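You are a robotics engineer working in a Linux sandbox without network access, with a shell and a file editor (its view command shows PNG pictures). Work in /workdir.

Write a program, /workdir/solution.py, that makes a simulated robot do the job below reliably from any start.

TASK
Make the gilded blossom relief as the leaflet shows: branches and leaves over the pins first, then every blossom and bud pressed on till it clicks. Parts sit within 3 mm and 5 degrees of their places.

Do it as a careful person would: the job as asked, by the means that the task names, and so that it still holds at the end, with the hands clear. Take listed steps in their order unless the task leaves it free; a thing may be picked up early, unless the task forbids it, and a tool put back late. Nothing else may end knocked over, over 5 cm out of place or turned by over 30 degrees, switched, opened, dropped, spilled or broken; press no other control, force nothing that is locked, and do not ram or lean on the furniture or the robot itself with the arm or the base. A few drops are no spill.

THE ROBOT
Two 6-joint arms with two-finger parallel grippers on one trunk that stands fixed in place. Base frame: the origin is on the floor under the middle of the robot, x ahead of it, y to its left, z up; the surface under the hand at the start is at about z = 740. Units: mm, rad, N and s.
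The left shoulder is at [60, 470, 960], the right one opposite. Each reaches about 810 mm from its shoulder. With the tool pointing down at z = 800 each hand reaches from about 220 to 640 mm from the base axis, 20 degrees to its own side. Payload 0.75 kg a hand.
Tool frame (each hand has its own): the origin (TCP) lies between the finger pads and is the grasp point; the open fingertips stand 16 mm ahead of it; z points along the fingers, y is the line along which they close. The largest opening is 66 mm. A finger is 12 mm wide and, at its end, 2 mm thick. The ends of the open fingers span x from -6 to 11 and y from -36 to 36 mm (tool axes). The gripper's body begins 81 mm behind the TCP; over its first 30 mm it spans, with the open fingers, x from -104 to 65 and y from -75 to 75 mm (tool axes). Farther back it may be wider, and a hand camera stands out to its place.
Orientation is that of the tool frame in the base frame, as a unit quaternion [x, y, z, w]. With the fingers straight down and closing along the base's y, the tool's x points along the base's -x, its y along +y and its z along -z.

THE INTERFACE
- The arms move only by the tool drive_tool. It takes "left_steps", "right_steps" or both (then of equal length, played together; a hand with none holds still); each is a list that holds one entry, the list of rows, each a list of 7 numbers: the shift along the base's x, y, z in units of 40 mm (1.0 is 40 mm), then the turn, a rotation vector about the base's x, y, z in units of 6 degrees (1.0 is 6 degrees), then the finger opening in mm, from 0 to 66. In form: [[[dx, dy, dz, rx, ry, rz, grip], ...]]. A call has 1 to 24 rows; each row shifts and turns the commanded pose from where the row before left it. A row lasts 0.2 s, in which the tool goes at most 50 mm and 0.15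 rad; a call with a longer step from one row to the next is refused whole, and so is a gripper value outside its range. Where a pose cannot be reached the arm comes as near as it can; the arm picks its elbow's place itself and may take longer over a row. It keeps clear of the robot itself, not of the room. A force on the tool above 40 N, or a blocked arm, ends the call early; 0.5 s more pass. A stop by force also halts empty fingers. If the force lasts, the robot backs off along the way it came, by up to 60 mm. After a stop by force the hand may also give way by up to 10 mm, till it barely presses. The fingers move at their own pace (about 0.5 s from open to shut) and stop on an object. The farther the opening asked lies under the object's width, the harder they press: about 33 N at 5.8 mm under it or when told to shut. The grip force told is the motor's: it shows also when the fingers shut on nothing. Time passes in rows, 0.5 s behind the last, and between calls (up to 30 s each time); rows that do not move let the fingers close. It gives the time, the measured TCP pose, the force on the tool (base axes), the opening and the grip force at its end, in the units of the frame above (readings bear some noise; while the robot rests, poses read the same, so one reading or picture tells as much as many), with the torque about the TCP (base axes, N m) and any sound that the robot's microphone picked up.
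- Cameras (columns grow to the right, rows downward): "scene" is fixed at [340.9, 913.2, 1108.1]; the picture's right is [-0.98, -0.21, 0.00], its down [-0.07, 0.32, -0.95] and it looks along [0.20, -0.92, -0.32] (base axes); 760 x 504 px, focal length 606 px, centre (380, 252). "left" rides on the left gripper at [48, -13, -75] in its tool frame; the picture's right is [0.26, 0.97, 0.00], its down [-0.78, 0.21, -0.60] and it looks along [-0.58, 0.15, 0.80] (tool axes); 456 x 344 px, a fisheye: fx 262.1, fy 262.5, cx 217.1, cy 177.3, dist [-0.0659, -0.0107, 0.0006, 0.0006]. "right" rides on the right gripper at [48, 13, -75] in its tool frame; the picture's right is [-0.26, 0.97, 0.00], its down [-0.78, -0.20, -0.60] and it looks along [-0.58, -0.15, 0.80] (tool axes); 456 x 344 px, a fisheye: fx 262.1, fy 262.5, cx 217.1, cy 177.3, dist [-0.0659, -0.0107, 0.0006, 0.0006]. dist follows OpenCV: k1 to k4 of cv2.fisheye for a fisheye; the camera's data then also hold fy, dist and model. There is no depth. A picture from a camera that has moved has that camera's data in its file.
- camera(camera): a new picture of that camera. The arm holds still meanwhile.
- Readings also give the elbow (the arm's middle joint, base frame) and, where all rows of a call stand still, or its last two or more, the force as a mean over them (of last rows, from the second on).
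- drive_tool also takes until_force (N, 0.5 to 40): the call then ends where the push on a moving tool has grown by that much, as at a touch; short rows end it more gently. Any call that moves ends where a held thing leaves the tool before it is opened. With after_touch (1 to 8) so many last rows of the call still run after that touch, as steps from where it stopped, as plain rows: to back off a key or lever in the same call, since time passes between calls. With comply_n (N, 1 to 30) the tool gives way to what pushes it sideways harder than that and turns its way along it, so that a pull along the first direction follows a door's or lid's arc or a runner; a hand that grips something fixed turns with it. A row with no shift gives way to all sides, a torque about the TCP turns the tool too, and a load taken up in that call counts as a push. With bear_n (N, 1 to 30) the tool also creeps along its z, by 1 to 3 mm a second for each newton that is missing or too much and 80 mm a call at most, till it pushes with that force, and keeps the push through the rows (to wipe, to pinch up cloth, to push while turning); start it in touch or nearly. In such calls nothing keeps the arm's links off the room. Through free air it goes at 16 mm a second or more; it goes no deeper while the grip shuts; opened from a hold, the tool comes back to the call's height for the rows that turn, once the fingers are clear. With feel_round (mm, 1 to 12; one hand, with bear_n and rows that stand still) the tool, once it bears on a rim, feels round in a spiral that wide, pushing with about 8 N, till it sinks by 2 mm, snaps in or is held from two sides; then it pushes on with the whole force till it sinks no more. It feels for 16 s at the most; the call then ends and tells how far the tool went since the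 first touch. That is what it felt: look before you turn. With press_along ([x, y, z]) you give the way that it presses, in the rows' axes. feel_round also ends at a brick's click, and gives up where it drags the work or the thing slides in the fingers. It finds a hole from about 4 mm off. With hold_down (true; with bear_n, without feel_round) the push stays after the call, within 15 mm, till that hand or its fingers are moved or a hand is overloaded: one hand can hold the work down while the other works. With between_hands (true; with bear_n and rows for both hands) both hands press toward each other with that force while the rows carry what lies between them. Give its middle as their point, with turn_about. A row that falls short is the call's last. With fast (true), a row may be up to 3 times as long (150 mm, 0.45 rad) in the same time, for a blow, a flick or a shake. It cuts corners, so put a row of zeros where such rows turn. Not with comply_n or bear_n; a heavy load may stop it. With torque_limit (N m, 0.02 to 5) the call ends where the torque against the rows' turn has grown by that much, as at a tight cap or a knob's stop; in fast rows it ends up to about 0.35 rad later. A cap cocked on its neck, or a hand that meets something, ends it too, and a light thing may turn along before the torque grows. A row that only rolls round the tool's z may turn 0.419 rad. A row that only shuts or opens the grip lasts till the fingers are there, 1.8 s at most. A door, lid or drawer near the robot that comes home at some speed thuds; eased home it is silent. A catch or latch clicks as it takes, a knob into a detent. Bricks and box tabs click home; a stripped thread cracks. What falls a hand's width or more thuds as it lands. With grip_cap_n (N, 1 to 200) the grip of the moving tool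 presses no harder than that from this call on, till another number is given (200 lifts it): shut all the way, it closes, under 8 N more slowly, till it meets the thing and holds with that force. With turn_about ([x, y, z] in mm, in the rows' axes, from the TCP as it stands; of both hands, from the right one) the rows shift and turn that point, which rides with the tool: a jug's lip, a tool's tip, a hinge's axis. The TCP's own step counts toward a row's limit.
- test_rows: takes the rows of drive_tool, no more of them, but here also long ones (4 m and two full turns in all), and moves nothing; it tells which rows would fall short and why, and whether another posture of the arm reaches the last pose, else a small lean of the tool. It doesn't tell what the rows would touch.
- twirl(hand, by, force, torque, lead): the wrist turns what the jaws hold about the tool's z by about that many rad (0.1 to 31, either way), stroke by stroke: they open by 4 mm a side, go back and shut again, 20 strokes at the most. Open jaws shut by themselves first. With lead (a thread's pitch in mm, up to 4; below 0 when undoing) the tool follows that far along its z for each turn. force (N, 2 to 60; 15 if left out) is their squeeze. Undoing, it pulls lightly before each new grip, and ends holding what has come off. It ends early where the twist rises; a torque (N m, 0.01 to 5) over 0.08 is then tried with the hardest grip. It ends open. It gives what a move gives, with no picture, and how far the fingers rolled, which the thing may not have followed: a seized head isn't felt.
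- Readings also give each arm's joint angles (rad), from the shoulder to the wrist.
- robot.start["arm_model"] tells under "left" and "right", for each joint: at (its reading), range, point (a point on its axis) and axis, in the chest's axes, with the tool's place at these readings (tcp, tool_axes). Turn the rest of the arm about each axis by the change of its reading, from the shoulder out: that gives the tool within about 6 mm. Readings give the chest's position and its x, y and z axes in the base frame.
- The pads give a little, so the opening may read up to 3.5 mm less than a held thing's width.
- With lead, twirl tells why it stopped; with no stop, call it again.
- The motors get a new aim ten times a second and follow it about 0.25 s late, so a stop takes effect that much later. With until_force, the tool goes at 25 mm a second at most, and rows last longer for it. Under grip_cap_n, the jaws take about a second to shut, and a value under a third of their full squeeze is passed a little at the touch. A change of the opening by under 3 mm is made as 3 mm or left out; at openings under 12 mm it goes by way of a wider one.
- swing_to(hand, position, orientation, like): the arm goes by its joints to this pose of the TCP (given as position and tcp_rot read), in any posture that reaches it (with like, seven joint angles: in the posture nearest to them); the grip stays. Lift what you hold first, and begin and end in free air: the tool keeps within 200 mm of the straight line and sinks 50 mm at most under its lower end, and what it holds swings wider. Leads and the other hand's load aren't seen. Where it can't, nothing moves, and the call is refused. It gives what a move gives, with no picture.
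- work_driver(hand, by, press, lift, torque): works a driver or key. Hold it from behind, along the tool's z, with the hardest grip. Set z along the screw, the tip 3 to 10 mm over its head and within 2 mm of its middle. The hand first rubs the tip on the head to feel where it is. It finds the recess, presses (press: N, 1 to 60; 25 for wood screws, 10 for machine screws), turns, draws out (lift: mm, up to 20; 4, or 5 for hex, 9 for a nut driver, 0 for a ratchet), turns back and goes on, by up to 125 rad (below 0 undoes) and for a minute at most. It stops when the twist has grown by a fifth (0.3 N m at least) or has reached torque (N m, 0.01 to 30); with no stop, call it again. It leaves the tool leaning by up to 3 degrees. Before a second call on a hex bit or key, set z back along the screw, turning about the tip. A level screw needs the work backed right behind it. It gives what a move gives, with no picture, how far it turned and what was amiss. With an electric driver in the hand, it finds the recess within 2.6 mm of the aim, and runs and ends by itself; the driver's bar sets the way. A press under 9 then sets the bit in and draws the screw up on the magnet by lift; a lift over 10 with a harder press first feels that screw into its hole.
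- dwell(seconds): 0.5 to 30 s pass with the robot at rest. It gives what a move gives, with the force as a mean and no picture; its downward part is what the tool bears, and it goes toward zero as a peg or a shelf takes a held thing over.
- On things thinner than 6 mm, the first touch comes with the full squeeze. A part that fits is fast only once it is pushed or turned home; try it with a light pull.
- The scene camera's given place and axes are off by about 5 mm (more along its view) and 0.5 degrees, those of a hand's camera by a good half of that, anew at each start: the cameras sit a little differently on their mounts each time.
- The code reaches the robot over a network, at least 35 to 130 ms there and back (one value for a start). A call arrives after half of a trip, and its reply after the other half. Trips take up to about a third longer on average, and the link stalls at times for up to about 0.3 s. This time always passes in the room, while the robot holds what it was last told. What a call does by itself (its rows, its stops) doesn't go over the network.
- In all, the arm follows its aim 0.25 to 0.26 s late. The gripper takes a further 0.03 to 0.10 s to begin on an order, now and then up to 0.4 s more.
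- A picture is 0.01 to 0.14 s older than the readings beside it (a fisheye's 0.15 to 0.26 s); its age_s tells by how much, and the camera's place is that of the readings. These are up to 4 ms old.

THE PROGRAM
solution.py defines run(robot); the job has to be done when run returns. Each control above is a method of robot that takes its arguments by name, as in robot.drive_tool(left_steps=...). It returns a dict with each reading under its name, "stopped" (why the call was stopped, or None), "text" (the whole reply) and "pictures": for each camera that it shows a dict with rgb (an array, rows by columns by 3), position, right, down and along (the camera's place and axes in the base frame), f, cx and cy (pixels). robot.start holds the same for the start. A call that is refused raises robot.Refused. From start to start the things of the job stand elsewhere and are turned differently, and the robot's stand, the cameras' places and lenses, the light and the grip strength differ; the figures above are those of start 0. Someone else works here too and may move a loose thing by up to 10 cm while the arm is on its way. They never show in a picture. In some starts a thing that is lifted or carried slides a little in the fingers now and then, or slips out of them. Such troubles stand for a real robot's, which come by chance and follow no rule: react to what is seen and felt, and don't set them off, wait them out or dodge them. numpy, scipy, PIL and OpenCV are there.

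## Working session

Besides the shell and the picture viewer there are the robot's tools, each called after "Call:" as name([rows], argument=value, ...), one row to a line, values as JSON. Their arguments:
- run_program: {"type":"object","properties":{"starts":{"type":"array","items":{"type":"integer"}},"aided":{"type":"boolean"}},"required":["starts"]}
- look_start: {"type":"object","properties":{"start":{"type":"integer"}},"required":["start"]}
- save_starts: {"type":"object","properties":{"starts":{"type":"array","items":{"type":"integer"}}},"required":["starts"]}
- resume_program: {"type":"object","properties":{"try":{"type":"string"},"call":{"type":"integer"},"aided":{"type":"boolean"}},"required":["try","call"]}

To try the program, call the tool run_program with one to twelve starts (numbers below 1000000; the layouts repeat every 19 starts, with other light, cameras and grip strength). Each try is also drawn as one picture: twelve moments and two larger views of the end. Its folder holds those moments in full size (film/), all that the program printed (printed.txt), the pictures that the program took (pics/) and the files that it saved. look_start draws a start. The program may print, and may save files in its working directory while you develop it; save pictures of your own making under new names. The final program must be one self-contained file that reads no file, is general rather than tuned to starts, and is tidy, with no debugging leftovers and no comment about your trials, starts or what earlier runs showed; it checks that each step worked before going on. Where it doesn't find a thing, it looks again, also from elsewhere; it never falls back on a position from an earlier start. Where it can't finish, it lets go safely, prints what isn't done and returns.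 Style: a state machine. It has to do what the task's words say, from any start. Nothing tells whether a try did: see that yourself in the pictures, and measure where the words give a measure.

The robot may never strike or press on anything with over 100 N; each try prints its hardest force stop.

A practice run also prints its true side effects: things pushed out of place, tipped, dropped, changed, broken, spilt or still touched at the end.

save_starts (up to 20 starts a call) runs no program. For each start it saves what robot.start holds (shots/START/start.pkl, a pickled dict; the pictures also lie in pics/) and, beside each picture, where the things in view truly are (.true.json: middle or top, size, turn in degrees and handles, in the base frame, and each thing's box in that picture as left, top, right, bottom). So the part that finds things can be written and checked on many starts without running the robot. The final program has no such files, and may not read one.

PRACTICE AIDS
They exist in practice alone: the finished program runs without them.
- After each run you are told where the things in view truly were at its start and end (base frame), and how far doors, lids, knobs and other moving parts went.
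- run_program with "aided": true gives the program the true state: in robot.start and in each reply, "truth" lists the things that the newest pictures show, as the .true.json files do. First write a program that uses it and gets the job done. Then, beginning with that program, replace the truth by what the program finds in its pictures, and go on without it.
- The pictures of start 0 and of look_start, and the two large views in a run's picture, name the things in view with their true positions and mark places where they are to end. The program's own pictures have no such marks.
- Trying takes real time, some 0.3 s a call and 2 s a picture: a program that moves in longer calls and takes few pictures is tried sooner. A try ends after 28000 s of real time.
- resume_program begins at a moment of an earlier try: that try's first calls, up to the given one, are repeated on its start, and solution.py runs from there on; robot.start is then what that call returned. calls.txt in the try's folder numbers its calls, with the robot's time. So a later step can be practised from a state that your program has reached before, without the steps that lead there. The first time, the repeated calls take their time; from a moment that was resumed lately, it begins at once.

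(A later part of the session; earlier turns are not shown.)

```bash
cd /workdir; cp dev/sol_trace.py solution.py; cat dev/src/g_job.py
```

```text
# ---------------------------------------------------------------- the job

WORK_POSE = 360, -32, -np.pi / 2  # x, y and yaw of the panel at which the arms reach all its pins
CLEAR = 68.  # the height over the table at which the hand travels
MOST_SETBACKS, MOST_ERRANDS = 20, 150
ROSETTE_FLATS = 33.3
SWEEPS = [(-.8, 0), (-1.8, 0), (-1.2, .9), (-1.2, -.9), (-2.6, 0)]  # where tries at a pin begin: outward, across
STEPS = [BRANCHES, [LEAF], [WHITE, PINK, BUD]]
FIRST_VIEWS = [(370, 300), (560, 300), (480, 480), (340, 110)]  # for the left arm; mirrored for the right
MORE_VIEWS = [(660, 200), (640, 420), (330, 480), (480, 200), (600, 40), (260, 250), (450, 600), (440, 370)]


class Dropped(Exception):
    """The part has left the fingers."""


class Job:
    """A state machine: each method from `calibrate` on is a state and returns the next one."""

    def __init__(self, robot):
        self.robot, self.arms = robot, [Arm(robot, side) for side in ('left', 'right')]
        self.scene = Scene(self.arms)
        self.planner = Planner(self.scene, self.arms)
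        self.arm = self.errand = self.stroke = self.hold = None
        self.home = None     # where the panel lay at first
        self.panel = None    # the panel's pose as the working hand saw it last
        self.seat = None     # the held part's goal in the panel's axes
        self.lost = None     # the kind of part to hunt for, and where it was last
        self.stuck = None    # a part that can't be gripped where it lies
        self.trouble = None  # why the job has to be given up
        self.step = 0        # of the leaflet
        self.setbacks = 0    # since a part was last fitted
        self.misses = 0      # of the held part's pins
        self.errands = 0

    def run(self):
        state = self.calibrate
        while state:
            try:
                state = state()
            except Dropped:
                state = self.recover
            except self.robot.Refused:
                state = self.report if self.trouble else self.set_down if self.hold else self.finish
                self.trouble = 'the robot refused a move'

    def setback(self, state):
        self.setbacks += 1
        return state

    def lose(self, kind, pose):
        self.lost = kind.upright, pose[:2, 3]
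        return self.setback(self.hunt)

    def giving_up(self):
        if not self.trouble and (self.setbacks > MOST_SETBACKS or self.errands > MOST_ERRANDS):
            self.trouble = 'too many tries went wrong'
        return bool(self.trouble)

    # -------- moving and looking

    def use(self, arm):
        """Makes an arm the working one, with the other out of its way."""
        for other in self.arms:
            if other is not arm:
                self.park(other)
        self.arm = arm

    def park(self, arm):
        if not arm.parked:
            self.arm, point = arm, (300, 560 * arm.sign, 960)
            self.travel(frame(pointing(arm.bearing(point), 0), point))
            arm.parked = True

    def check_hold(self):
        if self.hold and self.arm.opening < 3:
            raise Dropped

    def extremes(self):
        """The points of the hand and of what it holds that may come lowest, in the tool's axes."""
        held = [] if self.hold is None else [apply(self.hold.pose, self.hold.kind.skin)]
        return np.vstack([TIP, HAND_BODY] + held)

    def rise(self, height):
        """Goes straight up till the hand and what it holds are that high over the table."""
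        tool = self.arm.tool()
        missing = self.scene.table + height - apply(tool, self.extremes())[:, 2].min()
        if missing > 5:
            self.arm.move([shift(0, 0, missing) @ tool])
            self.check_hold()

    def travel(self, goal):
        self.rise(CLEAR)
        self.arm.move(self.arm.route(goal, self.extremes()))
        self.check_hold()

    def settle(self, goal, tolerance, point=TIP, askew=.03):
        """Brings a point of the tool onto its goal, in free air; tells whether it came near."""
        for _ in range(4):
            miss, turn = self.arm.miss(goal, point), norm(logm(goal[:3, :3].T @ self.arm.tool()[:3, :3]))
            if norm(miss) > 12 or turn > askew:
                self.arm.move([goal], 12)
            elif norm(miss * (1, 1, .5)) > tolerance:
                self.arm.nudge(miss, point)
            self.check_hold()
            if self.arm.halted:
                return False
            if self.arm.force[2] > 12:
                self.arm.press(0)
                break
        return norm(self.arm.miss(goal, point)) < tolerance + 3

    def look(self):
        return self.scene.view(self.arm, self.arm.photograph())

    def look_at(self, target, distance, swing=0., roll=0., least_tilt=0.):
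        """Looks with the tool pointing at a target, leaning no more than the reach needs."""
        arm, target = self.arm, np.array([*target[:2], self.scene.table + 10])
        for tilt in np.arange(least_tilt, .9, .03):
            turn = pointing(arm.bearing(target) + swing, tilt) @ rz(roll)
            tool = frame(turn, target - distance * turn[:, 2])
            if arm.stretch(tool) < REACH - 10:
                break
        if self.hold is None:
            arm.grip = OPEN
        self.travel(tool)
        return self.look()

    def nearer_arm(self, point):
        return min(self.arms, key=lambda arm: arm.distance(point) - (80 if arm is self.arm else 0))

    def find_panel(self, view=None):
        """Tells whether a view shows the panel; if it doesn't, finds it from higher up and from other sides."""
        targets = [self.scene.panel[:2, 3]] * 2 + [(450, 0), (560, 0), (380, 120), (380, -120)]
        for number, target in enumerate([None] + targets if view else targets):
            if target is not None:
                view = self.look_at(target, 260, roll=.5 * (number % 3 - 1))
            if self.scene.find_panel(view, self.in_hand()):
                self.panel = view.panel
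                return target is None
        self.trouble = 'the panel is not to be found'
        return False

    def in_hand(self):
        return [] if self.hold is None else [(self.errand.kind.solids, self.arm.fingers @ self.hold.pose)]

    def missing(self):
        """The kinds of which fewer parts are known than there are open places."""
        return [kind for kind in KINDS if sum(part.kind.upright is kind for part in self.scene.parts)
                < sum(place.kind is kind and place.filled is None for place in self.scene.places)]

    def survey(self, target, distance, roll=0.):
        view = self.look_at(target, distance, roll=roll)
        self.scene.find_panel(view, anywhere=False)
        return view

    def look_round(self, target, distance, tilt):
        """Views of a point from two sides, taken as they are asked for."""
        arm, *tools = self.planner.viewpoints(target, distance, tilt, self.arm, self.setbacks)
        for tool in tools:
            self.use(arm)
            arm.grip = OPEN
            self.travel(tool)
            view = self.look()
            self.scene.find_panel(view, anywhere=False)
            yield view

    def follow_up(self, view, kind, target):
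        """Goes near to what looks most like a kind in a view, any way up; tells whether that is one."""
        tried, (distance, half) = [], (200, 40) if kind in BRANCHES else (175, 25)
        for match in self.scene.find_fallen([view], kind, target, 200):
            point = apply(match.pose, [0, 0, kind.level])
            if match.score > .4 and len(tried) < 2 and all(norm(point - other) > 25 for other in tried):
                tried.append(point)
                for best in self.scene.find_fallen(list(self.look_round(point, distance, .35)), kind, point, half)[:1]:
                    if best.score > .62:
                        self.scene.add_fallen(kind, best.pose)
                        return True
        return False

    # -------- gripping, and getting a part onto its pins

    def gripping_pose(self):
        """The tool's pose for the errand's grip on its part, if the arm can take it."""
        arm, part, grip = self.errand.arm, self.errand.part, self.errand.grip
        return self.planner.best_turn(arm, part.kind, grip.tool, grip, part.pose, self.planner.columns(part))[1]

    def grip_flats(self, tool):
        """A rosette gripped over its corners twists in the fingers, so the hand turns till it closes on two flats."""
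        arm, part, grip = self.arm, self.errand.part, self.errand.grip
        columns = self.planner.columns(part)
        ways = [[part.pose @ frame(rz(turn * sense)) @ inv(part.pose) @ tool for turn in (15 * DEG, 30 * DEG)]
                for sense in (1, -1)]
        for turned in min(ways, key=lambda way: self.planner.cost(arm, way[-1], grip, columns)):
            if arm.opening < ROSETTE_FLATS + .8 or self.planner.cost(arm, turned, grip, columns) > TIGHT:
                break
            arm.set_grip(grip.opening)
            self.settle(shift(0, 0, 7) @ turned, 2)
            self.settle(turned, 1)
            arm.set_grip(0)

    def outward(self):
        """Level axes at the hand: away from the shoulder, and across."""
        return rz(self.arm.bearing(self.arm.tool()[:3, 3]))

    def held_at(self, height, out=0., across=0.):
        """The tool's pose with the part's underside over its seat, that high over the table."""
        offset = self.outward() @ [out, across, height - self.seat[2, 3]]
        return shift(offset) @ self.panel @ self.seat @ inv(self.hold.pose)

    def held_now(self):
        """The held part's pose in the panel's axes."""
        return inv(self.panel) @ self.arm.tool() @ self.hold.pose

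    def height(self):
        return self.held_now()[2, 3]

    def off_seat(self):
        """How far the held part is from over its seat: outward and across."""
        return (self.outward().T @ self.panel[:3, :3] @ (self.held_now() - self.seat)[:3, 3])[:2]

    def step_to(self, *where):
        point = self.hold.pose[:3, 3]
        self.arm.nudge(self.arm.miss(self.held_at(*where), point), point, free=False)
        self.check_hold()

    def descend(self, height, out=0., across=0.):
        """Lets the part down in short steps till it is at the height or rests on something; tells which."""
        forces = []
        while self.height() > height + .7 and len(forces) < 9:
            before = self.height()
            self.step_to(max(before - 2.5, height - .5), out, across)
            forces.append(self.arm.force[2])
            if before - self.height() < 1.3 and forces[-1] > min(*forces, 3) + 2.5:
                break
        return self.height() < height + 1

    def pass_ledge(self, ledge, out, across):
        """Lets the part down inward of its seat; if it comes to rest on the ledge, sweeps it outward till it drops."""
        if self.descend(ledge - 3.7, out, across):
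            return True
        for _ in range(7):
            out = max(self.off_seat()[0] + 1, out + .4)
            self.step_to(self.height() - (.6 if self.arm.force[2] > 7 else 1.5), out, across)
            if self.height() < ledge - 2.7 or self.off_seat()[0] > 2.3:
                break
        return self.height() < ledge - 2.7

    def press_till_click(self, forces, point):
        """Presses harder and harder, unless the hand slides off."""
        start = apply(self.arm.tool(), point)
        for force in forces:
            if self.arm.clicked or norm((apply(self.arm.tool(), point) - start) * (1, 1, .4)) > 3.5:
                break
            self.arm.press(force, point)
        self.arm.press(0)

    def lift_off(self):
        self.arm.press(0)
        self.rise(PIN_TOP + 12)

    def let_go(self, back_off=0):
        self.arm.press(0)
        self.hold = None
        self.arm.set_grip(self.errand.grip.width + 12)
        if back_off:
            self.arm.move([self.arm.tool() @ shift(0, 0, -back_off)], 12)
        self.rise(CLEAR)

    # -------- the states

    def calibrate(self):
        """Each hand looks at the panel from several sides, which tells the arm's errors; then both seek the parts."""
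        for arm in self.arms:
            self.use(arm)
            self.find_panel()
            if self.trouble:
                return self.finish
            for distance, swing, roll, tilt in ((140, -.4, 0, .2), (130, .5, -.3, 0), (130, 0, .6, .5)):
                middle = self.scene.panel[:2, 3]
                self.find_panel(self.look_at(middle, distance, swing * arm.sign, roll * arm.sign, tilt))
        self.scene.settle_waists()
        for arm, (x, y) in product(self.arms[::-1], FIRST_VIEWS):
            self.use(arm)
            self.scene.find_parts(self.survey((x, y * arm.sign), 200), (x, y * arm.sign))
        return self.search if self.missing() else self.plan_pull

    def search(self):
        """Looks for missing parts all over the table; after setbacks also for such as have tumbled."""
        roll = .6 * ((self.setbacks + 1) % 3 - 1)
        sides = self.arms[::-1] if self.missing()[0] in CLICKING else self.arms
        for arm, (x, y) in product(sides, MORE_VIEWS + FIRST_VIEWS):
            if not self.missing():
                break
            self.use(arm)
            target = x, y * arm.sign
            view = self.survey(target, 170, roll)
            lookalikes = BRANCHES if self.missing()[0] in BRANCHES else []
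            self.scene.find_parts(view, target, list(dict.fromkeys(lookalikes + self.missing())))
            if self.setbacks > 1:
                for kind in self.missing():
                    self.follow_up(view, kind, target)
        if self.missing():
            self.setbacks += 2
        return self.plan_pull

    def hunt(self):
        """Looks for a part that fell or was moved, round about where it was last."""
        kind, last = self.lost
        for off in (0, 0), *CIRCLE[4::8] * 160:
            target = np.r_[np.clip(last + off, (250, -600), (780, 600)), self.scene.table + 10]
            if any(self.follow_up(view, kind, target) for view in self.look_round(target, 290, .1)):
                return self.plan_pull
        return self.search if self.missing() else self.plan_pull

    def plan_pull(self):
        """Sets fallen parts upright, and draws the panel within reach once nothing lies in its way."""
        if self.giving_up():
            return self.choose
        self.errand = self.planner.righting(self.setbacks)
        if self.errand:
            return self.pick
        goal, begun = flat(*WORK_POSE[:2], self.scene.table, WORK_POSE[2]), self.seat is not None
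        if distance_left(self.scene.panel, goal) < (40 if begun and self.setbacks < 3 else 20):
            return self.choose
        self.stroke = self.planner.pull(goal)
        if self.stroke is None:
            return self.choose
        way = self.stroke.poses + way_between(self.stroke.poses[-1], goal)
        in_the_way, self.errand = self.planner.clearing(way, self.setbacks)
        if self.errand:
< truncated lines 334-354 >
...norm(stroke.move))
        for share in [*np.linspace(0, 1, int(norm(move) / 15) + 2)[1:], 1]:
            miss = arm.miss(shift(move * share) @ tool)
            if arm.halted or norm(miss) > 50 or (stroke.pinched and not 3 < arm.opening < 10):
                break
            arm.nudge(miss * min(1, 25 / norm(miss)), free=False)
        arm.press(0)
        gone = -arm.miss(tool) - (move - stroke.move)
        if stroke.pinched:
            arm.set_grip(stroke.opening)
        else:
            arm.nudge(-4 * move / norm(move))
        scene.loosen_panel(8, .08, slid(before, stroke.handle, gone)[-1])
        self.rise(CLEAR + 20)
        self.find_panel(self.look_at(scene.panel[:2, 3], 160))
        scene.carry_along(before)
        return after if distance_left(scene.panel, stroke.poses[-1]) < norm(move) / 2 else self.setback(after)

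    def choose(self):
        """Picks the next errand of the leaflet's current step."""
        if self.giving_up():
            return self.put_back
        waiting = [[place for place in self.scene.places if place.kind is kind and place.filled is None]
                   for kind in STEPS[self.step]]
        if not any(waiting):
            return self.inspect
        for places in filter(None, waiting):
            self.errand = self.planner.fitting(places, self.setbacks)
            if self.errand:
                return self.pick
        self.use(self.nearer_arm(self.scene.panel[:3, 3]))
        self.find_panel()
        if self.missing():
            return self.setback(self.search)
        stuck = [part for part in self.scene.parts if part.kind.upright in STEPS[self.step]]
        self.stuck = stuck[self.setbacks % len(stuck)]
        return self.drag

    def drag(self):
        """Draws a part that can't be gripped out of its corner, or nearer to the arm, and looks for it anew."""
        part = self.stuck
        way = self.planner.dragging(part)
        far = min(arm.distance(part.pose[:2, 3]) for arm in self.arms) > FAR_REACH
        if far and part.kind.upright is LEAF and (way is None or self.setbacks > 1):
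            return self.plan_rake
        if way:
            arm, start, end = way
            self.use(arm)
            arm.grip = OPEN
            self.travel(stand_off(arm, part.pose @ start, CLEAR))
            if self.scene.refit(self.look(), part, .5):
                tool, arm.grip = part.pose @ start, 0
                if self.settle(stand_off(arm, tool, 14), 2.5) and self.settle(shift(0, 0, 3) @ tool, .8):
                    arm.move([shift(0, 0, -5) @ part.pose @ pose for pose in way_between(start, end)], 2, free=False)
        self.scene.parts.remove(part)
        return self.lose(part.kind, part.pose)

    def plan_rake(self):
        """A rosette beyond the fingers' reach is raked in with a branch, which comes off its pins for that."""
        scene = self.scene
        for place in scene.places:
            if place.kind is RAKE and place.filled is not None:
                scene.parts.append(Part(RAKE, scene.panel @ place.filled, True))
                place.filled = None
        branch = next((part for part in scene.parts if part.kind is RAKE), None)
        self.errand = branch and self.planner.raking(branch, self.stuck, self.setbacks)
        return self.pick if self.errand else self.setback(self.plan_pull)

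    def rake(self):
        """Lays the branch's free end behind the far part and draws that in."""
        arm, grip, part = self.arm, self.errand.grip, self.errand.far_part
        way = self.planner.sweep(arm, grip, part, self.planner.columns(part), self.setbacks)[1]
        tools = [pose @ grip.raking @ inv(self.hold.pose) for pose in way]
        self.travel(shift(0, 0, CLEAR) @ tools[0])
        if self.settle(shift(0, 0, 18) @ tools[0], 2.5):
            arm.move(tools, 5, free=False)
            part.pose, part.known = way[-1] @ shift(-RAKE_GAP, 0, 0) @ inv(way[0]) @ part.pose, False
        return self.setback(self.set_down)

    def pick(self):
        """Comes down to the errand's part in two stages, and finds it anew at each."""
        arm, part = self.errand.arm, self.errand.part
        self.errands += 1
        self.use(arm)
        for height, opening in (CLEAR, OPEN), (27, self.errand.grip.opening + 2):
            tool = self.gripping_pose()
            if tool is None:
                return self.setback(self.plan_pull)
            arm.grip = opening
            if height == CLEAR:
                self.travel(stand_off(arm, tool, height))
            elif not self.settle(stand_off(arm, tool, height), 2.5):
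                return self.setback(self.plan_pull)
            if not self.scene.refit(self.look(), part, .55 if part.known else .75):
                self.scene.parts.remove(part)
                return self.lose(part.kind, part.pose)
        return self.grasp

    def grasp(self):
        """Shuts the fingers on the part and sees by their opening that they have it."""
        errand, tool = self.errand, self.gripping_pose()
        arm, part, grip = errand.arm, errand.part, errand.grip
        arm.grip = grip.opening
        if tool is None or not (self.settle(shift(0, 0, 9) @ tool, 2.5) and self.settle(tool, 1)):
            return self.setback(self.plan_pull)
        arm.set_grip(0)
        self.scene.parts.remove(part)
        if part.kind is LEAF:
            self.grip_flats(tool)
        if not -7 < arm.opening - grip.width < 5 or arm.opening < 3:
            arm.set_grip(grip.opening)
            return self.lose(part.kind, part.pose)
        self.hold, self.misses = errand.take(), 0
        return self.carry if errand.place else self.rake if errand.far_part else self.set_down

    def carry(self):
        """Brings the part over its place, turned so that the hand has most room."""
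        arm, place = self.arm, self.errand.place
        self.panel = self.scene.panel
        tool = self.planner.best_turn(arm, place.kind, inv(self.hold.pose), self.errand.grip, self.panel @ place.pose,
                                      self.planner.columns(place))[1]
        if tool is None or self.giving_up():
            return self.setback(self.set_down)
        self.seat = inv(self.panel) @ tool @ self.hold.pose
        self.travel(self.held_at(CLEAR))
        return self.align

    def align(self):
        """Sees the part and the panel in one picture, and comes down to just over the pins."""
        while True:
            planned, view = self.held_at(CLEAR), self.look()
            if not self.scene.fit_held(view, self.hold):
                return self.setback(self.set_down)
            if not self.find_panel(view):
                return self.setback(self.carry)
            change = untwist(inv(planned) @ self.held_at(CLEAR))
            if norm(change[:3]) > .12 or norm(change[3:]) > 10:
                return self.setback(self.carry)
            if self.height() < PIN_TOP + 14 and norm(change[:3]) < .04:
                unsure = self.hold.kind is BUD or (self.hold.kind in CLICKING and self.misses)
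                return self.gauge if unsure and not self.hold.gauged else self.insert
            if not self.settle(self.held_at(PIN_TOP + 9), 1.5, self.hold.pose[:3, 3], .012):
                return self.setback(self.carry)

    def gauge(self):
        """Rests the socket's rim on the pin, which tells how deep the part really sits in the fingers."""
        self.settle(self.held_at(PIN_TOP + 4, 0, 4.7), 1, self.hold.pose[:3, 3])
        if not self.descend(PIN_TOP - 5, 0, 4.7):
            self.hold.gauge(inv(self.arm.fingers)[:3, 3], np.clip(self.height() - PIN_TOP, -4, 4))
        self.lift_off()
        return self.insert

    def insert(self):
        """Threads the part onto its pins."""
        kind, point = self.hold.kind, self.hold.pose[:3, 3]
        out, across = SWEEPS[self.misses % len(SWEEPS)]
        if kind in CLICKING:
            out -= .6
        self.arm.clicked = False
        self.settle(self.held_at(PIN_TOP + 6, out, across), 1.5, point, .012)
        self.settle(self.held_at(PIN_TOP + 3, out, across), .6, point)
        self.scene.loosen_panel(1, .005)
        if not (self.pass_ledge(PIN_TOP, out, across) or self.arm.clicked):
            return self.withdraw
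        if kind in CLICKING:
            self.descend(SHOULDER + 2.5)
        elif self.pass_ledge(SHOULDER, out - .3, across):
            self.descend(FACE)
        else:
            return self.withdraw
        return self.fasten

    def fasten(self):
        """Sees that the part sits square on its pins, presses it on if it clicks, and lets go."""
        arm, kind, place = self.arm, self.hold.kind, self.errand.place
        if not arm.clicked:
            view = self.look()
            if not (self.scene.fit_held(view, self.hold) and self.find_panel(view)):
                return self.withdraw
            error = inv(self.seat) @ self.held_now()
            if (norm(error[:2, 3]) > 3 or error[2, 3] > (5 if kind in CLICKING else 3) or lean_of(error) > 6 * DEG
                    or (abs(yaw_of(error)) > 3 * DEG and kind is not BUD)):
                return self.withdraw
        if kind in CLICKING:
            self.press_till_click((7, 12, 17, 22, 27), self.hold.pose[:3, 3])
            if not arm.clicked and norm(self.off_seat()) > 3:
                return self.withdraw
        place.filled = self.seat
        self.let_go()
        return self.check

    def withdraw(self):
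        """Lifts a part that has missed its pins, for another try."""
        self.lift_off()
        self.misses += 1
        return self.setback(self.align if self.misses < 6 else self.set_down)

    def check(self):
        """Sees whether the part that was let go sits in its place, and whether it has been heard to click."""
        arm, place = self.arm, self.errand.place
        arm.set_grip(OPEN)
        view = self.look()
        self.find_panel(view)
        seated = self.scene.check_place(view, place)
        if not seated:
            view = self.look_at(apply(self.scene.panel, place.pose[:3, 3]), 110, roll=.4)
            self.find_panel(view)
            seated = self.scene.check_place(view, place)
        place.clicked, arm.clicked = place.clicked or (arm.clicked and place.kind in CLICKING), False
        if place.clicked or (seated and place.kind not in CLICKING):
            self.setbacks = 0
            return self.choose
        place.presses += 1
        return self.press_home if seated and place.presses % 4 else self.reopen

    def press_home(self):
        """Presses a blossom that hasn't clicked in the fingers with the shut fingertips."""
        arm, place = self.arm, self.errand.place
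        top = apply(self.panel @ place.filled, [0, 0, place.kind.discs[0, 3]])
        tools = [Grip(top, arm.bearing(top), tilt, top[2] - 5 * np.sin(tilt), 0).tool for tilt in TILTS[:4]]
        tool = next((tool for tool in tools if arm.reaches(tool)), tools[-1])
        arm.grip = 0
        self.travel(shift(0, 0, 30) @ tool)
        self.find_panel(self.look())
        tool = shift(apply(self.panel @ place.filled, [0, 0, place.kind.discs[0, 3]]) - top) @ tool
        if self.settle(shift(0, 0, 8) @ tool, 1.5) and self.settle(shift(0, 0, 2.5) @ tool, .7):
            arm.nudge(arm.miss(shift(0, 0, -1) @ tool), free=False)
            self.press_till_click((8, 16, 22, 28, 33, 37), TIP)
        self.rise(CLEAR + 10)
        return self.check

    def reopen(self):
        """A part that doesn't sit right counts as loose again."""
        place = self.errand.place
        place.filled = None
        self.step = min(self.step, next(n for n, kinds in enumerate(STEPS) if place.kind in kinds))
        return self.lose(place.kind, self.scene.panel @ place.pose)

    def set_down(self):
        """Puts the held part on the table and sees how it lies."""
        errand, arm, scene = self.errand, self.arm, self.scene
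        self.travel(shift(0, 0, CLEAR) @ self.planner.landing(errand, self.hold)[0])
        scene.fit_held(self.look(), self.hold)
        tool, *swivel = self.planner.landing(errand, self.hold)
        self.travel(shift(0, 0, CLEAR) @ tool)
        self.settle(shift(0, 0, 8) @ tool, 2.5)
        for height in (3, -1.5):
            arm.nudge(arm.miss(shift(0, 0, height) @ tool), free=False)
        if swivel:
            arm.move(swivel, 8, free=False)
        self.check_hold()
        self.let_go(back_off=25)
        part, arm.grip = Part(errand.kind, errand.spot, True), OPEN
        if errand.part.kind in KINDS:
            self.travel(stand_off(arm, tool, CLEAR))
            if scene.refit(self.look(), part, .7):
                scene.parts.append(part)
                return self.plan_pull
        return self.lose(part.kind, part.pose)

    def recover(self):
        """A part has slipped out of the fingers."""
        self.hold = None
        self.scene.loosen_panel(1, .005)
        return self.lose(self.errand.kind, self.arm.tool())

    def inspect(self):
        """Before the next step, sees that all that has been fitted and isn't held fast still sits right."""
        scene = self.scene
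        unseen = [place for place in scene.places if place.filled is not None and not scene.fast(place)]
        for u in (-70, 70):
            view = self.look_at(apply(scene.panel, [u, 0, 0]), 150)
            if self.find_panel(view):
                unseen = [place for place in unseen if not scene.check_place(view, place)]
        for place in unseen:
            view = self.look_at(apply(scene.panel, place.pose[:3, 3]), 110, roll=-.4)
            if not (self.find_panel(view) and scene.check_place(view, place)):
                self.errand = Errand(self.arm, Part(place.kind, scene.panel @ place.filled), None, place)
                return self.check
        unfilled = {place.kind for place in scene.places if place.filled is None}
        self.step = next((step for step, kinds in enumerate(STEPS) if unfilled & set(kinds)), None)
        return self.put_back if self.step is None else self.choose

    def put_back(self):
        self.setbacks = 0
        return self.plan_push

    def plan_push(self):
        """Pushes the panel back to where it lay."""
        if self.home is None or self.setbacks > 3 or distance_left(self.scene.panel, self.home) < 20:
            return self.finish
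        self.stroke = self.planner.push(self.home)
        if self.stroke is None or self.planner.clearing(self.stroke.poses, 0)[0]:
            return self.finish
        return self.slide

    def finish(self):
        """Takes both hands clear."""
        for arm in self.arms:
            self.park(arm)
        return self.report

    def report(self):
        undone = [str(place) for place in self.scene.places
                  if place.filled is None or (place.kind in CLICKING and not place.clicked)]
        print('Not done, as %s: %s.' % (self.trouble, ', '.join(undone)) if undone else 'The relief is made.')


def run(robot):
    Job(robot).run()
```

```bash
cd /workdir/dev; ./ev 038_start74 | head -150
```

```text
INJECT long [361 65 842] lean 28 panel
v43 0.97   ADDED long [375 64 764] lean 0 20.0 panel TRUE [387 60 764] tilt 0
PICK #236 sb1 left long [375 64 760] tilt 0 -> upright lean 0 w 11 cost 0.5
v49 0.98   ADDED long [437 250 745] lean 0 0.0  TRUE [428 270 744] tilt 0
INJECT bent [439 -48 846] lean 36 panel
v66 0.88   ADDED bent [493 -59 759] lean 13 0.0  TRUE [497 -55 756] tilt 13
PICK #382 sb1 left bent [493 -59 740] tilt 25 -> upright lean 13 w 11 cost 2.9
v72 0.94   ADDED bent [436 201 744] lean 1 0.0  TRUE [431 213 744] tilt 0
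INJECT leaf [446 176 831] lean 30 table
v99 0.93   ADDED leaf [450 184 745] lean 1 0.0  TRUE [444 185 744] tilt 0
INJECT leaf [280 96 837] lean 66 panel
v114 0.86   ADDED leaf [189 114 745] lean 1 0.0  TRUE [184 117 744] tilt 0
DRAG #711 sb1
v118 0.91   ADDED leaf [190 113 745] lean 1 0.0  TRUE [184 117 744] tilt 0
DRAG #724 sb2
v122 0.90   ADDED leaf [189 114 745] lean 0 0.0  TRUE [184 117 744] tilt 0
DRAG #737 sb3
v126 0.89   ADDED leaf [189 114 745] lean 0 0.0  TRUE [184 117 744] tilt 0
DRAG #750 sb4
v131 0.87   ADDED leaf [190 114 745] lean 1 0.0  TRUE [184 117 744] tilt 0
DRAG #768 sb5
v136 0.87   ADDED leaf [189 114 745] lean 3 0.0  TRUE [184 117 744] tilt 0
DRAG #785 sb6
v140 0.87   ADDED leaf [189 114 745] lean 3 0.0  TRUE [184 117 744] tilt 0
DRAG #799 sb7
v144 0.88   ADDED leaf [189 114 745] lean 3 0.0  TRUE [184 117 744] tilt 0
DRAG #813 sb8
v149 0.89   ADDED leaf [189 114 745] lean 1 0.0  TRUE [184 117 744] tilt 0
DRAG #830 sb9
v154 0.88   ADDED leaf [189 114 745] lean 3 0.0  TRUE [184 117 744] tilt 0
DRAG #847 sb10
v165 0.87   ADDED leaf [189 114 745] lean 1 0.0  TRUE [184 117 744] tilt 0
DRAG #886 sb11
v170 0.88   ADDED leaf [189 113 745] lean 3 0.0  TRUE [184 117 744] tilt 0
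DRAG #904 sb12
v174 0.86   ADDED leaf [189 113 745] lean 0 0.0  TRUE [184 117 744] tilt 0
DRAG #918 sb13
v179 0.86   ADDED leaf [189 114 745] lean 2 0.0  TRUE [184 117 744] tilt 0
DRAG #936 sb14
v183 0.89   ADDED leaf [190 114 746] lean 1 0.0  TRUE [184 117 744] tilt 0
DRAG #950 sb15
v188 0.90   ADDED leaf [189 114 745] lean 1 0.0  TRUE [184 117 744] tilt 0
DRAG #969 sb16
v193 0.88   ADDED leaf [190 114 745] lean 1 0.0  TRUE [184 117 744] tilt 0
DRAG #987 sb17
v198 0.88   ADDED leaf [189 114 744] lean 1 0.0  TRUE [184 117 744] tilt 0
DRAG #1003 sb18
v203 0.87   ADDED leaf [189 114 745] lean 1 0.0  TRUE [184 117 744] tilt 0
DRAG #1021 sb19
v207 0.87   ADDED leaf [189 115 745] lean 3 0.0  TRUE [184 117 744] tilt 0
DRAG #1037 sb20
v211 0.85   ADDED leaf [190 114 745] lean 3 0.0  TRUE [184 117 744] tilt 0
```

```bash
cd /workdir/dev; grep -n "def dragging" -A45 src/f_plan.py; sed -n 700,760p ../runs/038_start74/calls.txt | cut -c1-260
```

```text
333:    def dragging(self, part):
334-        """An arm and two tool poses, in a part's axes, between which the fingertips draw it out to be gripped."""
335-        columns, starts, ends = self.columns(part), [], []
336-        for arm, (x, y, radius, top) in product(self.arms, discs_of(part.kind, part.pose)[::3]):
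337-            bearing = arm.bearing((x, y))
338-            for share, swing, tilt in product((0, .35, .6, .8), (0, .6, -.6), DRAG_TILTS):
339-                point = [x, y, top] - share * radius * rz(bearing)[:, 0]
340-                grip, eased = (Grip(point, bearing + swing, lean, top, 0, 40 * share, 4)
341-                               for lean in (tilt, min(tilt, .75)))
342-                starts.append((grip.cost + self.cost(arm, grip.tool, grip, columns), arm, grip.tool, eased.tool))
343-        cost, arm, start, eased = min(starts, key=first)
344-        own = [grip.cost for grip in grips_for(part.kind)]
345-        for way, length in product(CIRCLE[::2], (12, 22, 40)):
346-            moves = [shift(*way * step, 0) for step in np.linspace(0, length, 6)]
347-            jam = np.diff([self.jam(part.kind, move @ part.pose, columns) for move in moves]).clip(0).sum()
348-            if jam < 5 and arm.reaches(moves[-1] @ eased):
349-                grasp = (self.costs(part.kind, moves[-1] @ part.pose, part) + own).min()
350-                ends.append((min(grasp, 2 * TIGHT) + 5 * jam + self.chance.uniform(0, 3), moves[-1] @ eased))
351-        if not ends or cost == np.inf:
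352-            return None
353-        return arm, inv(part.pose) @ start, inv(part.pose) @ min(ends, key=first)[1]
354-
355-    def sweep(self, arm, grip, far_part, columns, setbacks):
356-        """The cost of raking a part in with a grip on the branch, and the part's poses on the way."""
357-        ways, spot, obstacles = [], far_part.pose[:2, 3], np.vstack([columns, LEAFLET_ZONE])
358-        for turn in np.arange(-.9, 1, .1):
359-            length = RAKE_GAP + min((arm.distance(spot) - EASY_REACH) / np.cos(turn), 150)
360-            start = flat(*spot, self.scene.table, arm.bearing(spot) + np.pi + turn)
361-            way = [start @ shift(step, 0, 0) for step in (0, *np.linspace(4, length, 4))]
362-            strains = [self.cost(arm, pose @ grip.raking @ grip.tool, grip, columns) for pose in way]
363-            jams = [self.jam(RAKE, pose @ grip.raking, obstacles) + self.jam(far_part.kind, pose, obstacles)
364-                    for pose in way]
365-            cost = np.mean(strains) + np.mean(jams) + self.jam(RAKE, start @ grip.raking, obstacles)
366-            ways.append((cost + (turn / .4) ** 2 + 2 * self.shuffle(setbacks), way))
367-        return min(ways, key=first)
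368-
369-    def raking(self, branch, far_part, setbacks):
370-        """An errand that takes the branch by one end to rake a far part in, or else lays it where that can be done."""
371-        columns, take = self.columns(branch, far_part), self.taking(branch, setbacks)
372-        put = np.array([[np.inf if grip.raking is None else self.sweep(arm, grip, far_part, columns, setbacks)[0]
373-                         for grip in grips_for(RAKE)] for arm in self.arms])
374-        if self.scene.on_panel(branch.pose[:3, 3]) or (take + put).min() >= put.min() + TIGHT + 40:
375-            return self.detour(branch, take, put, [self.scene.panel])
376-        return self.errand(branch, take + put, far_part=far_part)
377-
378-    def jam(self, kind, pose, columns):
700 1035.3 s camera
701 1036.1 s drive_tool
702 1046.3 s drive_tool
703 1046.3 s camera
704 1047.2 s drive_tool
705 1050.0 s drive_tool
706 1050.1 s camera
707 1051.0 s drive_tool
708 1059.2 s drive_tool
709 1063.6 s drive_tool
710 1063.7 s camera
711 1064.5 s drive_tool
712 1070.4 s drive_tool
713 1070.5 s camera
714 1071.3 s drive_tool
715 1080.8 s drive_tool
716 1080.9 s camera
717 1081.7 s drive_tool
718 1085.0 s drive_tool
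719 1085.1 s camera
720 1085.9 s drive_tool
721 1093.9 s drive_tool
722 1098.3 s drive_tool
723 1098.4 s camera
724 1099.2 s drive_tool
725 1105.0 s drive_tool
726 1105.2 s camera
727 1106.0 s drive_tool
728 1115.2 s drive_tool
729 1115.3 s camera
730 1116.1 s drive_tool
731 1119.4 s drive_tool
732 1119.5 s camera
733 1120.3 s drive_tool
734 1128.3 s drive_tool
735 1132.7 s drive_tool
736 1132.8 s camera
737 1133.6 s drive_tool
738 1138.8 s drive_tool
739 1138.9 s camera
740 1139.7 s drive_tool
741 1149.8 s drive_tool
742 1149.9 s camera
743 1150.7 s drive_tool
744 1153.6 s drive_tool
745 1153.7 s camera
746 1154.5 s drive_tool
747 1162.4 s drive_tool
748 1166.8 s drive_tool
749 1166.9 s camera
750 1167.7 s drive_tool
751 1172.5 s drive_tool
752 1172.5 s camera
753 1173.3 s drive_tool
754 1183.2 s drive_tool
755 1184.1 s drive_tool
756 1184.2 s camera
757 1185.0 s drive_tool
758 1193.9 s drive_tool
759 1194.0 s camera
760 1194.8 s drive_tool
```

```bash
cd /workdir/dev; sed -n 1,200p src/f_plan.py
```

```text
# ---------------------------------------------------------------- ways to hold things

TILTS = np.array([0, 10, 18, 25, 32, 38, 44, 49]) * DEG
RESCUE_TILTS = np.array([-38, -25, 0, 25, 44]) * DEG
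DRAG_TILTS = np.array([0, 25, 38, 48, 56]) * DEG
STEEPEST_FITTING = 26 * DEG
TIGHT = 100  # the cost of a pose that is only a last resort
PIN_OPENING, PUSH_GAP = 24, 9
RAKE, RAKE_GAP = BRANCHES[3], 15
EASY_REACH, FAR_REACH = 670, 700  # level distances from a shoulder
STAND_FRONT, STAND_TOP = 185., 836.  # the robot's own base plate
LEAFLET_ZONE = np.array([(805, y, 90, 900) for y in range(-200, 201, 50)])  # discs over the table's far middle
HAND_BODY = np.array([(x, y, -81) for x in np.linspace(-104, 65, 12) for y in np.linspace(-75, 75, 11)]
                     + [(x, y, -69) for x in (40, 53, 66) for y in np.linspace(-28, 28, 6)])


def hand_points(opening):
    """Points on the fingers' skin and under the hand's body, in the tool's axes."""
    rings = [FINGER_TIP + (FINGER_WAIST - FINGER_TIP) * share for share in (0, .08, .16, .26, .38, .55, .75, 1)]
    skin = np.vstack([np.linspace(corners[k], corners[k + 2], 5) for corners in rings for k in (0, 1)])
    skin = np.vstack([skin, FINGER_ROOT]) + [0, opening / 2, 0]
    return np.vstack([skin, skin * [1, -1, 1], HAND_BODY])


OPEN_HAND = hand_points(OPEN)


def clearance(points, discs, bottom=-np.inf):
    """The least gap between points and upright columns."""
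    points = points[(points[:, 2] < discs[:, 3].max(initial=-1e3) + 10) & (points[:, 2] > bottom)]
    level = norm(points[:, None, :2] - discs[None, :, :2]) - discs[:, 2]
    return np.maximum(level, points[:, None, 2] - discs[:, 3]).min(initial=10)


def gaps_between(these, those):
    """The level gaps between two sets of discs."""
    return norm(these[:, None, :2] - those[None, :, :2]) - these[:, None, 2] - those[None, :, 2]


class Grip:
    """The tool's pose in a part's axes: the pads meet at `point`, with the fingertips at the height `tip`.

    `snug` is how the part moves as the pads close; `righting` is the cost of then putting it down upright.
    `raking` is the part's pose when it is about to push a thing at the origin along x."""

    def __init__(self, point, heading, tilt, tip, width, cost=0., spare=12):
        turn, rise = pointing(heading, tilt), point[2] - tip
        inset = min(5, rise / (2 * abs(np.sin(tilt)) + 1e-9))
        depth = (rise - inset * abs(np.sin(tilt))) / np.cos(tilt)
        self.tool = frame(turn, point - turn @ [3.9 + np.sign(tilt) * (5 - inset), 0, 16.9 - depth])
        self.point, self.tilt, self.width, self.opening = point, abs(tilt), width, width + spare
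        self.cost, self.snug, self.righting, self.raking = cost + (tilt / .3) ** 2, np.eye(4), 0., None


def room_on(branch, tool, width):
    """The gap between the half-open fingers and the rest of a branch."""
    return clearance(apply(tool, np.vstack([hand_points(width + 3), hand_points(width + 12)])), branch.discs, -1)


def branch_pinches(branch):
    """Points along a branch's thick limb, with its heading, width and height there."""
    return [((x, y, 4.5), heading_of(b - a), width, height)
            for a, b in branch.spans for x, y, width, height in np.linspace(a, b, 6)[1:-1] if height > 8]


@cache
def grips_for(kind):
    """The ways to hold a kind; a leaning tool reaches farther."""
    if kind is not kind.upright:
        return list(rescue_grips(kind))
    if kind is BUD:
        return [Grip((0, 0, 8), 0, tilt, 3, 16) for tilt in TILTS]
    if kind is LEAF:
        ways = [(tilt, 0) for tilt in TILTS] + [(TILTS[-1], 3.5), (TILTS[-1], 7)]
        return [Grip(rz(heading) @ (-short, 0, 5), heading, tilt, 1.2, 37, short ** 2 / 2)
                for heading in (7.5 * DEG, 37.5 * DEG) for tilt, short in ways]
    if kind not in BRANCHES:
        return [Grip((0, 0, 11), side * np.pi / 2, tilt, 3, 2 * kind.radius - 1) for side in (1, -1) for tilt in TILTS]
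    grips = []
    for (point, heading, width, _), turn, tilt in product(branch_pinches(kind), (0, np.pi), TILTS):
        grip = Grip(point, heading + turn, tilt, 1.2, width, (norm(point[:2]) / 20) ** 2)
        room = room_on(kind, grip.tool, width)
        grip.cost += 3 * max(0, 1 - room)
        if room > .2 and norm(point[:2]) < 52:
            grips.append(grip)
    return grips + list(rake_grips()) if kind is RAKE else grips


def rake_grips():
    """Grips on either end of the bent branch; its other end then pushes with its hollow side, pressed to the table."""
    for (handle, blade), tilt in product(permutations([RAKE.spans[0], RAKE.spans[3][::-1]]), TILTS[4:]):
        x, y, width, _ = .75 * handle[0] + .25 * handle[1]
        grip = Grip((x, y, 4.5), heading_of(handle[1] - handle[0]), tilt, 1.2, width, TIGHT)
        end = flat(*blade[0][:2], 3, heading_of(blade[1] - blade[0]))
        hollow = np.sign(end[1, 1])
        grip.raking = inv(end @ flat(20, hollow * (23 + RAKE_GAP), 0, hollow * np.pi / 2))
        yield grip


def rescue_grips(kind):
    """Grips on a tumbled part, across it or from its top to its underside, whichever lies more or less level."""
    upright, attitude = kind.upright, kind.attitude
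    if upright in BRANCHES:
        pinches = [(point, *way, 5.5) for point, heading, width, height in branch_pinches(upright)
                   for way in ((rz(heading)[:, 1], width), (UP, height))]
    else:
        usual, height = grips_for(upright)[0], upright.discs[0, 3]
        by_socket = upright in (PINK, WHITE) and lean_of(attitude) > 150 * DEG
        point, width, below = (4 * UP, 14.6, 3.5) if by_socket else (usual.point, usual.width, 5.5)
        downhill = heading_of(attitude[2])
        pinches = [(point, rz(downhill + turn)[:, 1], width, below) for turn in np.arange(8) * np.pi / 8]
        pinches.append((height / 2 * UP, UP, height, 5.5))
    for (point, closing, width, below), side, tilt, spare in product(pinches, (1, -1), RESCUE_TILTS, (12, 4)):
        point, closing = apply(attitude, point), attitude[:3, :3] @ closing
        heading, slope = heading_of(closing), np.arcsin(np.clip(closing[2], -1, 1))
        if abs(slope) > (46 if upright in BRANCHES else 25) * DEG or (spare < 12 and upright in BRANCHES):
            continue
        grip = Grip(point, heading + side * np.pi / 2, tilt, max(1.2, point[2] - below), width,
                    (slope / .2) ** 2 + (norm(point[:2]) / 25) ** 2 + 12 - spare, spare)
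        grip.snug = frame(expm(slope * rz(heading)[:, 1]), point) @ shift(-point)
        tool = inv(grip.snug @ attitude) @ grip.tool
        if upright not in BRANCHES or room_on(upright, tool, width) > 0:
            lean = way_down(upright, tool, width)[1]
            helps = lean < max((27 if upright is BUD else 50) * DEG, lean_of(attitude) - 85 * DEG)
            grip.righting = (lean / .25) ** 2 if helps else np.inf
            yield grip


def way_down(kind, tool, width):
    """The tool's poses that put a held part down as nearly upright as the hand's bulk allows, and the lean left.

    A branch that is held upside down by one end is stood on the other, and swivels down between the pads."""
    axis = np.cross(tool[:3, 2], -UP)
    axis, hand, pinch = axis / (norm(axis) + 1e-9), hand_points(width + 12), apply(tool, TIP)
    for lean in np.arange(0, np.pi, 3 * DEG):
        up = expm(axis * lean)[2]
        heights, tilt = kind.skin @ up, np.arccos(np.clip(-up @ tool[:3, 2], -1, 1))
        lift = max(heights.min() - (apply(tool, hand) @ up - 5 * (hand[:, 2] < -60)).min(), 0)
        if lift < 4 and tilt < 76 * DEG:
            break
    swivels = kind in BRANCHES and lean > .2 and abs(axis @ tool[:3, 1]) > .9 and heights.max() < pinch @ up + 25
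    foot, way = kind.skin[heights.argmin()], []
    for share in np.linspace(0, 1, 8) if swivels else [0]:
        point = [*foot[:2], lift] + expm(axis * lean * (1 - share)) @ (pinch - foot)
        way.append(frame(expm(axis * (lean + (tilt - 30 * DEG) * share)) @ tool[:3, :3], point) @ shift(-TIP))
    return way, 0 if swivels else lean


class Errand:
    """An arm takes a part with a grip: to its place, to a spot on the table as it lies, to rake in a far part,
    or else to set it upright."""

    def __init__(self, arm, part, grip, place=None, spot=None, far_part=None):
        self.arm, self.part, self.grip = arm, part, grip
        self.place, self.spot, self.far_part = place, spot, far_part
        self.kind = part.kind.upright if spot is None else part.kind
        self.taken_with = None

    def take(self):
        """The hold on the part, now that the fingers have shut on it."""
        self.taken_with = self.arm.tool()
        attitude = self.part.kind.attitude @ inv(self.kind.attitude)
        return Hold(self.kind, inv(self.taken_with) @ self.part.pose @ self.grip.snug @ attitude)


class Stroke:
    """An arm leads a point of the panel along a line: a pin between the fingers, or an edge before them."""

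    def __init__(self, arm, tool, handle, move, panel, pinched):
        self.arm, self.tool, self.handle, self.move, self.pinched = arm, inv(panel) @ tool, handle, move, pinched
        self.opening, self.gap = (PIN_OPENING, 0) if pinched else (0, PUSH_GAP)
        self.poses = slid(panel, handle, move)


def slid(panel, handle, move):
    """The panel's poses while one point of it is led along a straight line."""
    poses = [panel]
    for _ in range(10):
        lever, step = poses[-1][:2, :2] @ handle, move[:2] / 10
        turn = (lever[0] * step[1] - lever[1] * step[0]) / (100 ** 2 + lever @ lever)
        poses.append(shift(*(step - turn * np.array([-lever[1], lever[0]])), 0) @ poses[-1] @ frame(rz(turn)))
    return poses


def distance_left(panel, goal):
    """How far the panel is from a pose, with its turn counted in."""
    return np.hypot(apart(panel, goal), 90 * wrap(yaw_of(panel) - yaw_of(goal)))


def gap_to_panel(discs, poses):
    points = np.c_[discs[:, :2], np.zeros(len(discs))]
    return min((norm(np.maximum(abs(apply(inv(pose), points)[:, :2]) - HALF_PANEL, 0)) - discs[:, 2]).min()
               for pose in poses)


def gap_to_stand(points):
    return np.maximum(points[:, 0] - STAND_FRONT, points[:, 2] - STAND_TOP).min()


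def stand_off(arm, tool, height):
```

```bash
cd /workdir/dev; ls ../runs/038_start74 ../runs/038_start74/pics | head -30; grep -n "#71[0-9]\|#72[0-9]" ../runs/038_start74/trace.txt | cut -c1-220 | head -40; sed -n 200,333p src/f_plan.py
```

```text
../runs/038_start74:
calls.txt
ck
film
film.png
fits.pkl
log.pkl
pics
printed.txt
solution.py
trace.txt
v001.jpg
v002.jpg
v003.jpg
v004.jpg
v005.jpg
v006.jpg
v007.jpg
v008.jpg
v009.jpg
v010.jpg
v011.jpg
v012.jpg
v013.jpg
v014.jpg
v015.jpg
v016.jpg
v017.jpg
v018.jpg
v019.jpg
275:DRAG #711 t1064 sb1
276:HUNT #711 t1064 sb2
280:PLAN_PULL #720 t1086 sb2
281:CHOOSE #720 t1086 sb2
282:DRAG #724 t1099 sb2
283:HUNT #724 t1099 sb3
def stand_off(arm, tool, height):
    """A pose over a grip, drawn back along the fingers where the stand and the wrist allow, with the part in view."""
    for back in np.linspace(.7 * height, 0, 5):
        pose = shift(0, 0, height - back) @ tool @ shift(0, 0, -back / max(-tool[2, 2], .6))
        roll, pitch = arm.angles_for(pose)[3:5]
        if gap_to_stand(apply(pose, OPEN_HAND)) > 8 and abs(roll) < 1.9 and pitch > .25:
            break
    return pose


class Planner:
    """Weighs tool poses by the arm's comfort and the room round the hand."""

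    def __init__(self, scene, arms):
        self.scene, self.arms = scene, arms
        self.chance = np.random.default_rng(0)

    def shuffle(self, setbacks):
        """A random cost that grows with the setbacks, so that other ways get their turn."""
        return self.chance.uniform(0, min(setbacks, 8))

    def columns(self, *without):
        """All that stands up from the table or the panel, as covering discs."""
        scene = self.scene
        things = [(part.kind, part.pose) for part in scene.parts if part not in without]
        things += [(place.kind, scene.panel @ place.filled) for place in scene.places
                   if place.filled is not None and place not in without]
        return np.vstack([discs_of(PANEL, scene.panel)[1:]] + [discs_of(*thing) for thing in things])

    def room(self, tool, opening, columns):
        """The least gap between the hand and the things round it."""
        points = apply(tool, hand_points(opening))
        local = apply(inv(self.scene.panel), points)
        beside = np.maximum((abs(local[:, :2]) - HALF_PANEL).max(1), local[:, 2] - FACE)
        room = min(clearance(points, columns[norm(columns[:, :2] - tool[:2, 3]) < 160]), gap_to_stand(points))
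        return room if self.scene.on_panel(tool[:3, 3]) and beside.min() > 0 else min(room, beside.min())

    def strain(self, arm, tool):
        """How awkward a pose is for an arm."""
        if not arm.reaches(tool):
            return np.inf
        angles = arm.angles_for(tool)
        if tool[0, 3] < 340 and gap_to_stand(apply(arm.forward(angles), OPEN_HAND)) < 1:
            return np.inf
        at_limit = angles[4] < .3 or angles[1] > arm.lowest - .012
        return ((max(arm.stretch(tool) - 520, 0) / 25) ** 2 + (angles[5] / 1.2) ** 2 + (angles[3] / .8) ** 2
                + (max(.6 - angles[4], 0) / .2) ** 2 + (TIGHT if at_limit else 0))

    def cost(self, arm, tool, grip, columns):
        room = min(self.room(tool, opening, columns) for opening in (grip.width + 2, grip.opening - 2))
        if room <= -1.5:
            return np.inf
        return self.strain(arm, tool) + max(6 - room, 0) ** 2 / 3 + (TIGHT if room < .5 else 0)

    def best_turn(self, arm, kind, tool, grip, pose, columns):
        """The least cost and its tool pose, over the turns of a part that look alike; `tool` is in the part's axes."""
        best = np.inf, None
        tools = [pose @ turn @ tool for turn in kind.turns]
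        for strain, tool in sorted(((self.strain(arm, tool), tool) for tool in tools), key=first):
            if strain >= best[0]:
                break
            best = min(best, (self.cost(arm, tool, grip, columns), tool), key=first)
        return best

    def costs(self, kind, pose, thing=None, steepest=np.pi):
        """For each arm and each of the kind's grips, the cost of holding it at a pose."""
        columns = self.columns(thing)
        return np.array([[self.best_turn(arm, kind, grip.tool, grip, pose, columns)[0]
                          if grip.tilt < steepest else np.inf for grip in grips_for(kind)] for arm in self.arms])

    def viewpoints(self, target, distance, tilt, busy, setbacks):
        """An arm and two poses from which its camera sees a point aslant, from different sides."""
        ways = []
        for arm, heading, lean in product(self.arms, np.arange(16) * np.pi / 8, (0, .2, .35, .5, .7, .9)):
            turn = pointing(heading, lean)
            tool = frame(turn, target - turn @ apply(inv(arm.fingers), distance * np.array([0, -.2, .98])))
            tool[2, 3] += max(self.scene.table + 55 - apply(tool, OPEN_HAND)[:, 2].min(), 0)
            cost = min(self.strain(arm, tool), arm.stretch(tool) + 1e3) + ((lean - tilt) / .15) ** 2
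            ways.append((cost + (0 if arm is busy else 2) + self.shuffle(setbacks), arm, heading, tool))
        pairs = [(a[0] + b[0] + ((abs(wrap(a[2] - b[2])) - np.pi / 2) / .25) ** 2, a[1], a[3], b[3])
                 for a, b in combinations(sorted(ways, key=first)[:50], 2) if a[1] is b[1]]
        return min(pairs, key=first)[1:]

    def taking(self, part, setbacks=0):
        """The costs of taking a part, for each arm and grip."""
        own = [grip.cost + 2 * self.shuffle(setbacks) for grip in grips_for(part.kind)]
        return self.costs(part.kind, part.pose, part) + own

    def errand(self, part, costs, **goal):
        """The errand with the cheapest arm and grip."""
        arm, grip = np.unravel_index(costs.argmin(), costs.shape)
        return Errand(self.arms[arm], part, grips_for(part.kind)[grip], **goal)

    def fitting(self, places, setbacks):
        """The next errand for places of one kind: straight to a place if one grip will do, else by way of the table."""
        kind = places[0].kind
        parts = [part for part in self.scene.parts if part.kind is kind]
        if not parts:
            return None
        takes = np.array([self.taking(part, setbacks) for part in parts])
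        puts = np.array([self.costs(kind, self.scene.panel @ place.pose, place, STEEPEST_FITTING) for place in places])
        totals = takes[:, None] + puts[None]
        least = np.minimum(totals.min((2, 3)), 1e4)
        i, j = min(zip(*linear_sum_assignment(least)), key=lambda pair: least[pair])
        if least[i, j] < TIGHT:
            return self.errand(parts[i], totals[i, j], place=places[j])
        easiest = takes.min((1, 2)).argmin()
        errand = self.detour(parts[easiest], takes[easiest], puts.min(0), [self.scene.panel])
        return errand if errand or least[i, j] == 1e4 else self.errand(parts[i], totals[i, j], place=places[j])

    def righting(self, setbacks):
        """An errand that sets a tumbled part upright, or else lays it where that can be done."""
        for part in self.scene.tumbled():
            take, put = self.taking(part, setbacks), np.array([[grip.righting for grip in grips_for(part.kind)]] * 2)
            if (take + put).min() < take.min() + put.min() + 25:
                return self.errand(part, take + put)
            errand = self.detour(part, take, put, [self.scene.panel])
            if errand:
                return errand
        return None

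    def detour(self, part, take, put, panel_poses):
        """An errand to a spot from which the part can be taken again with one of the grips that `put` allows."""
        if take.min() == np.inf or put.min() == np.inf:
            return None
        taker = self.arms[take.min(1).argmin()]
        putter = self.arms[(put.min(1) + .01 * np.minimum(take.min(1), 50)).argmin()]
        for spot in islice(self.free_spots(part, taker, putter, panel_poses), 60):
            there = self.costs(part.kind, spot, part)
            if (take + there).min() < take.min() + 20 and (put + there).min() < put.min() + 20:
                return self.errand(part, take + there, spot=spot)
        return None

    def dragging(self, part):
```

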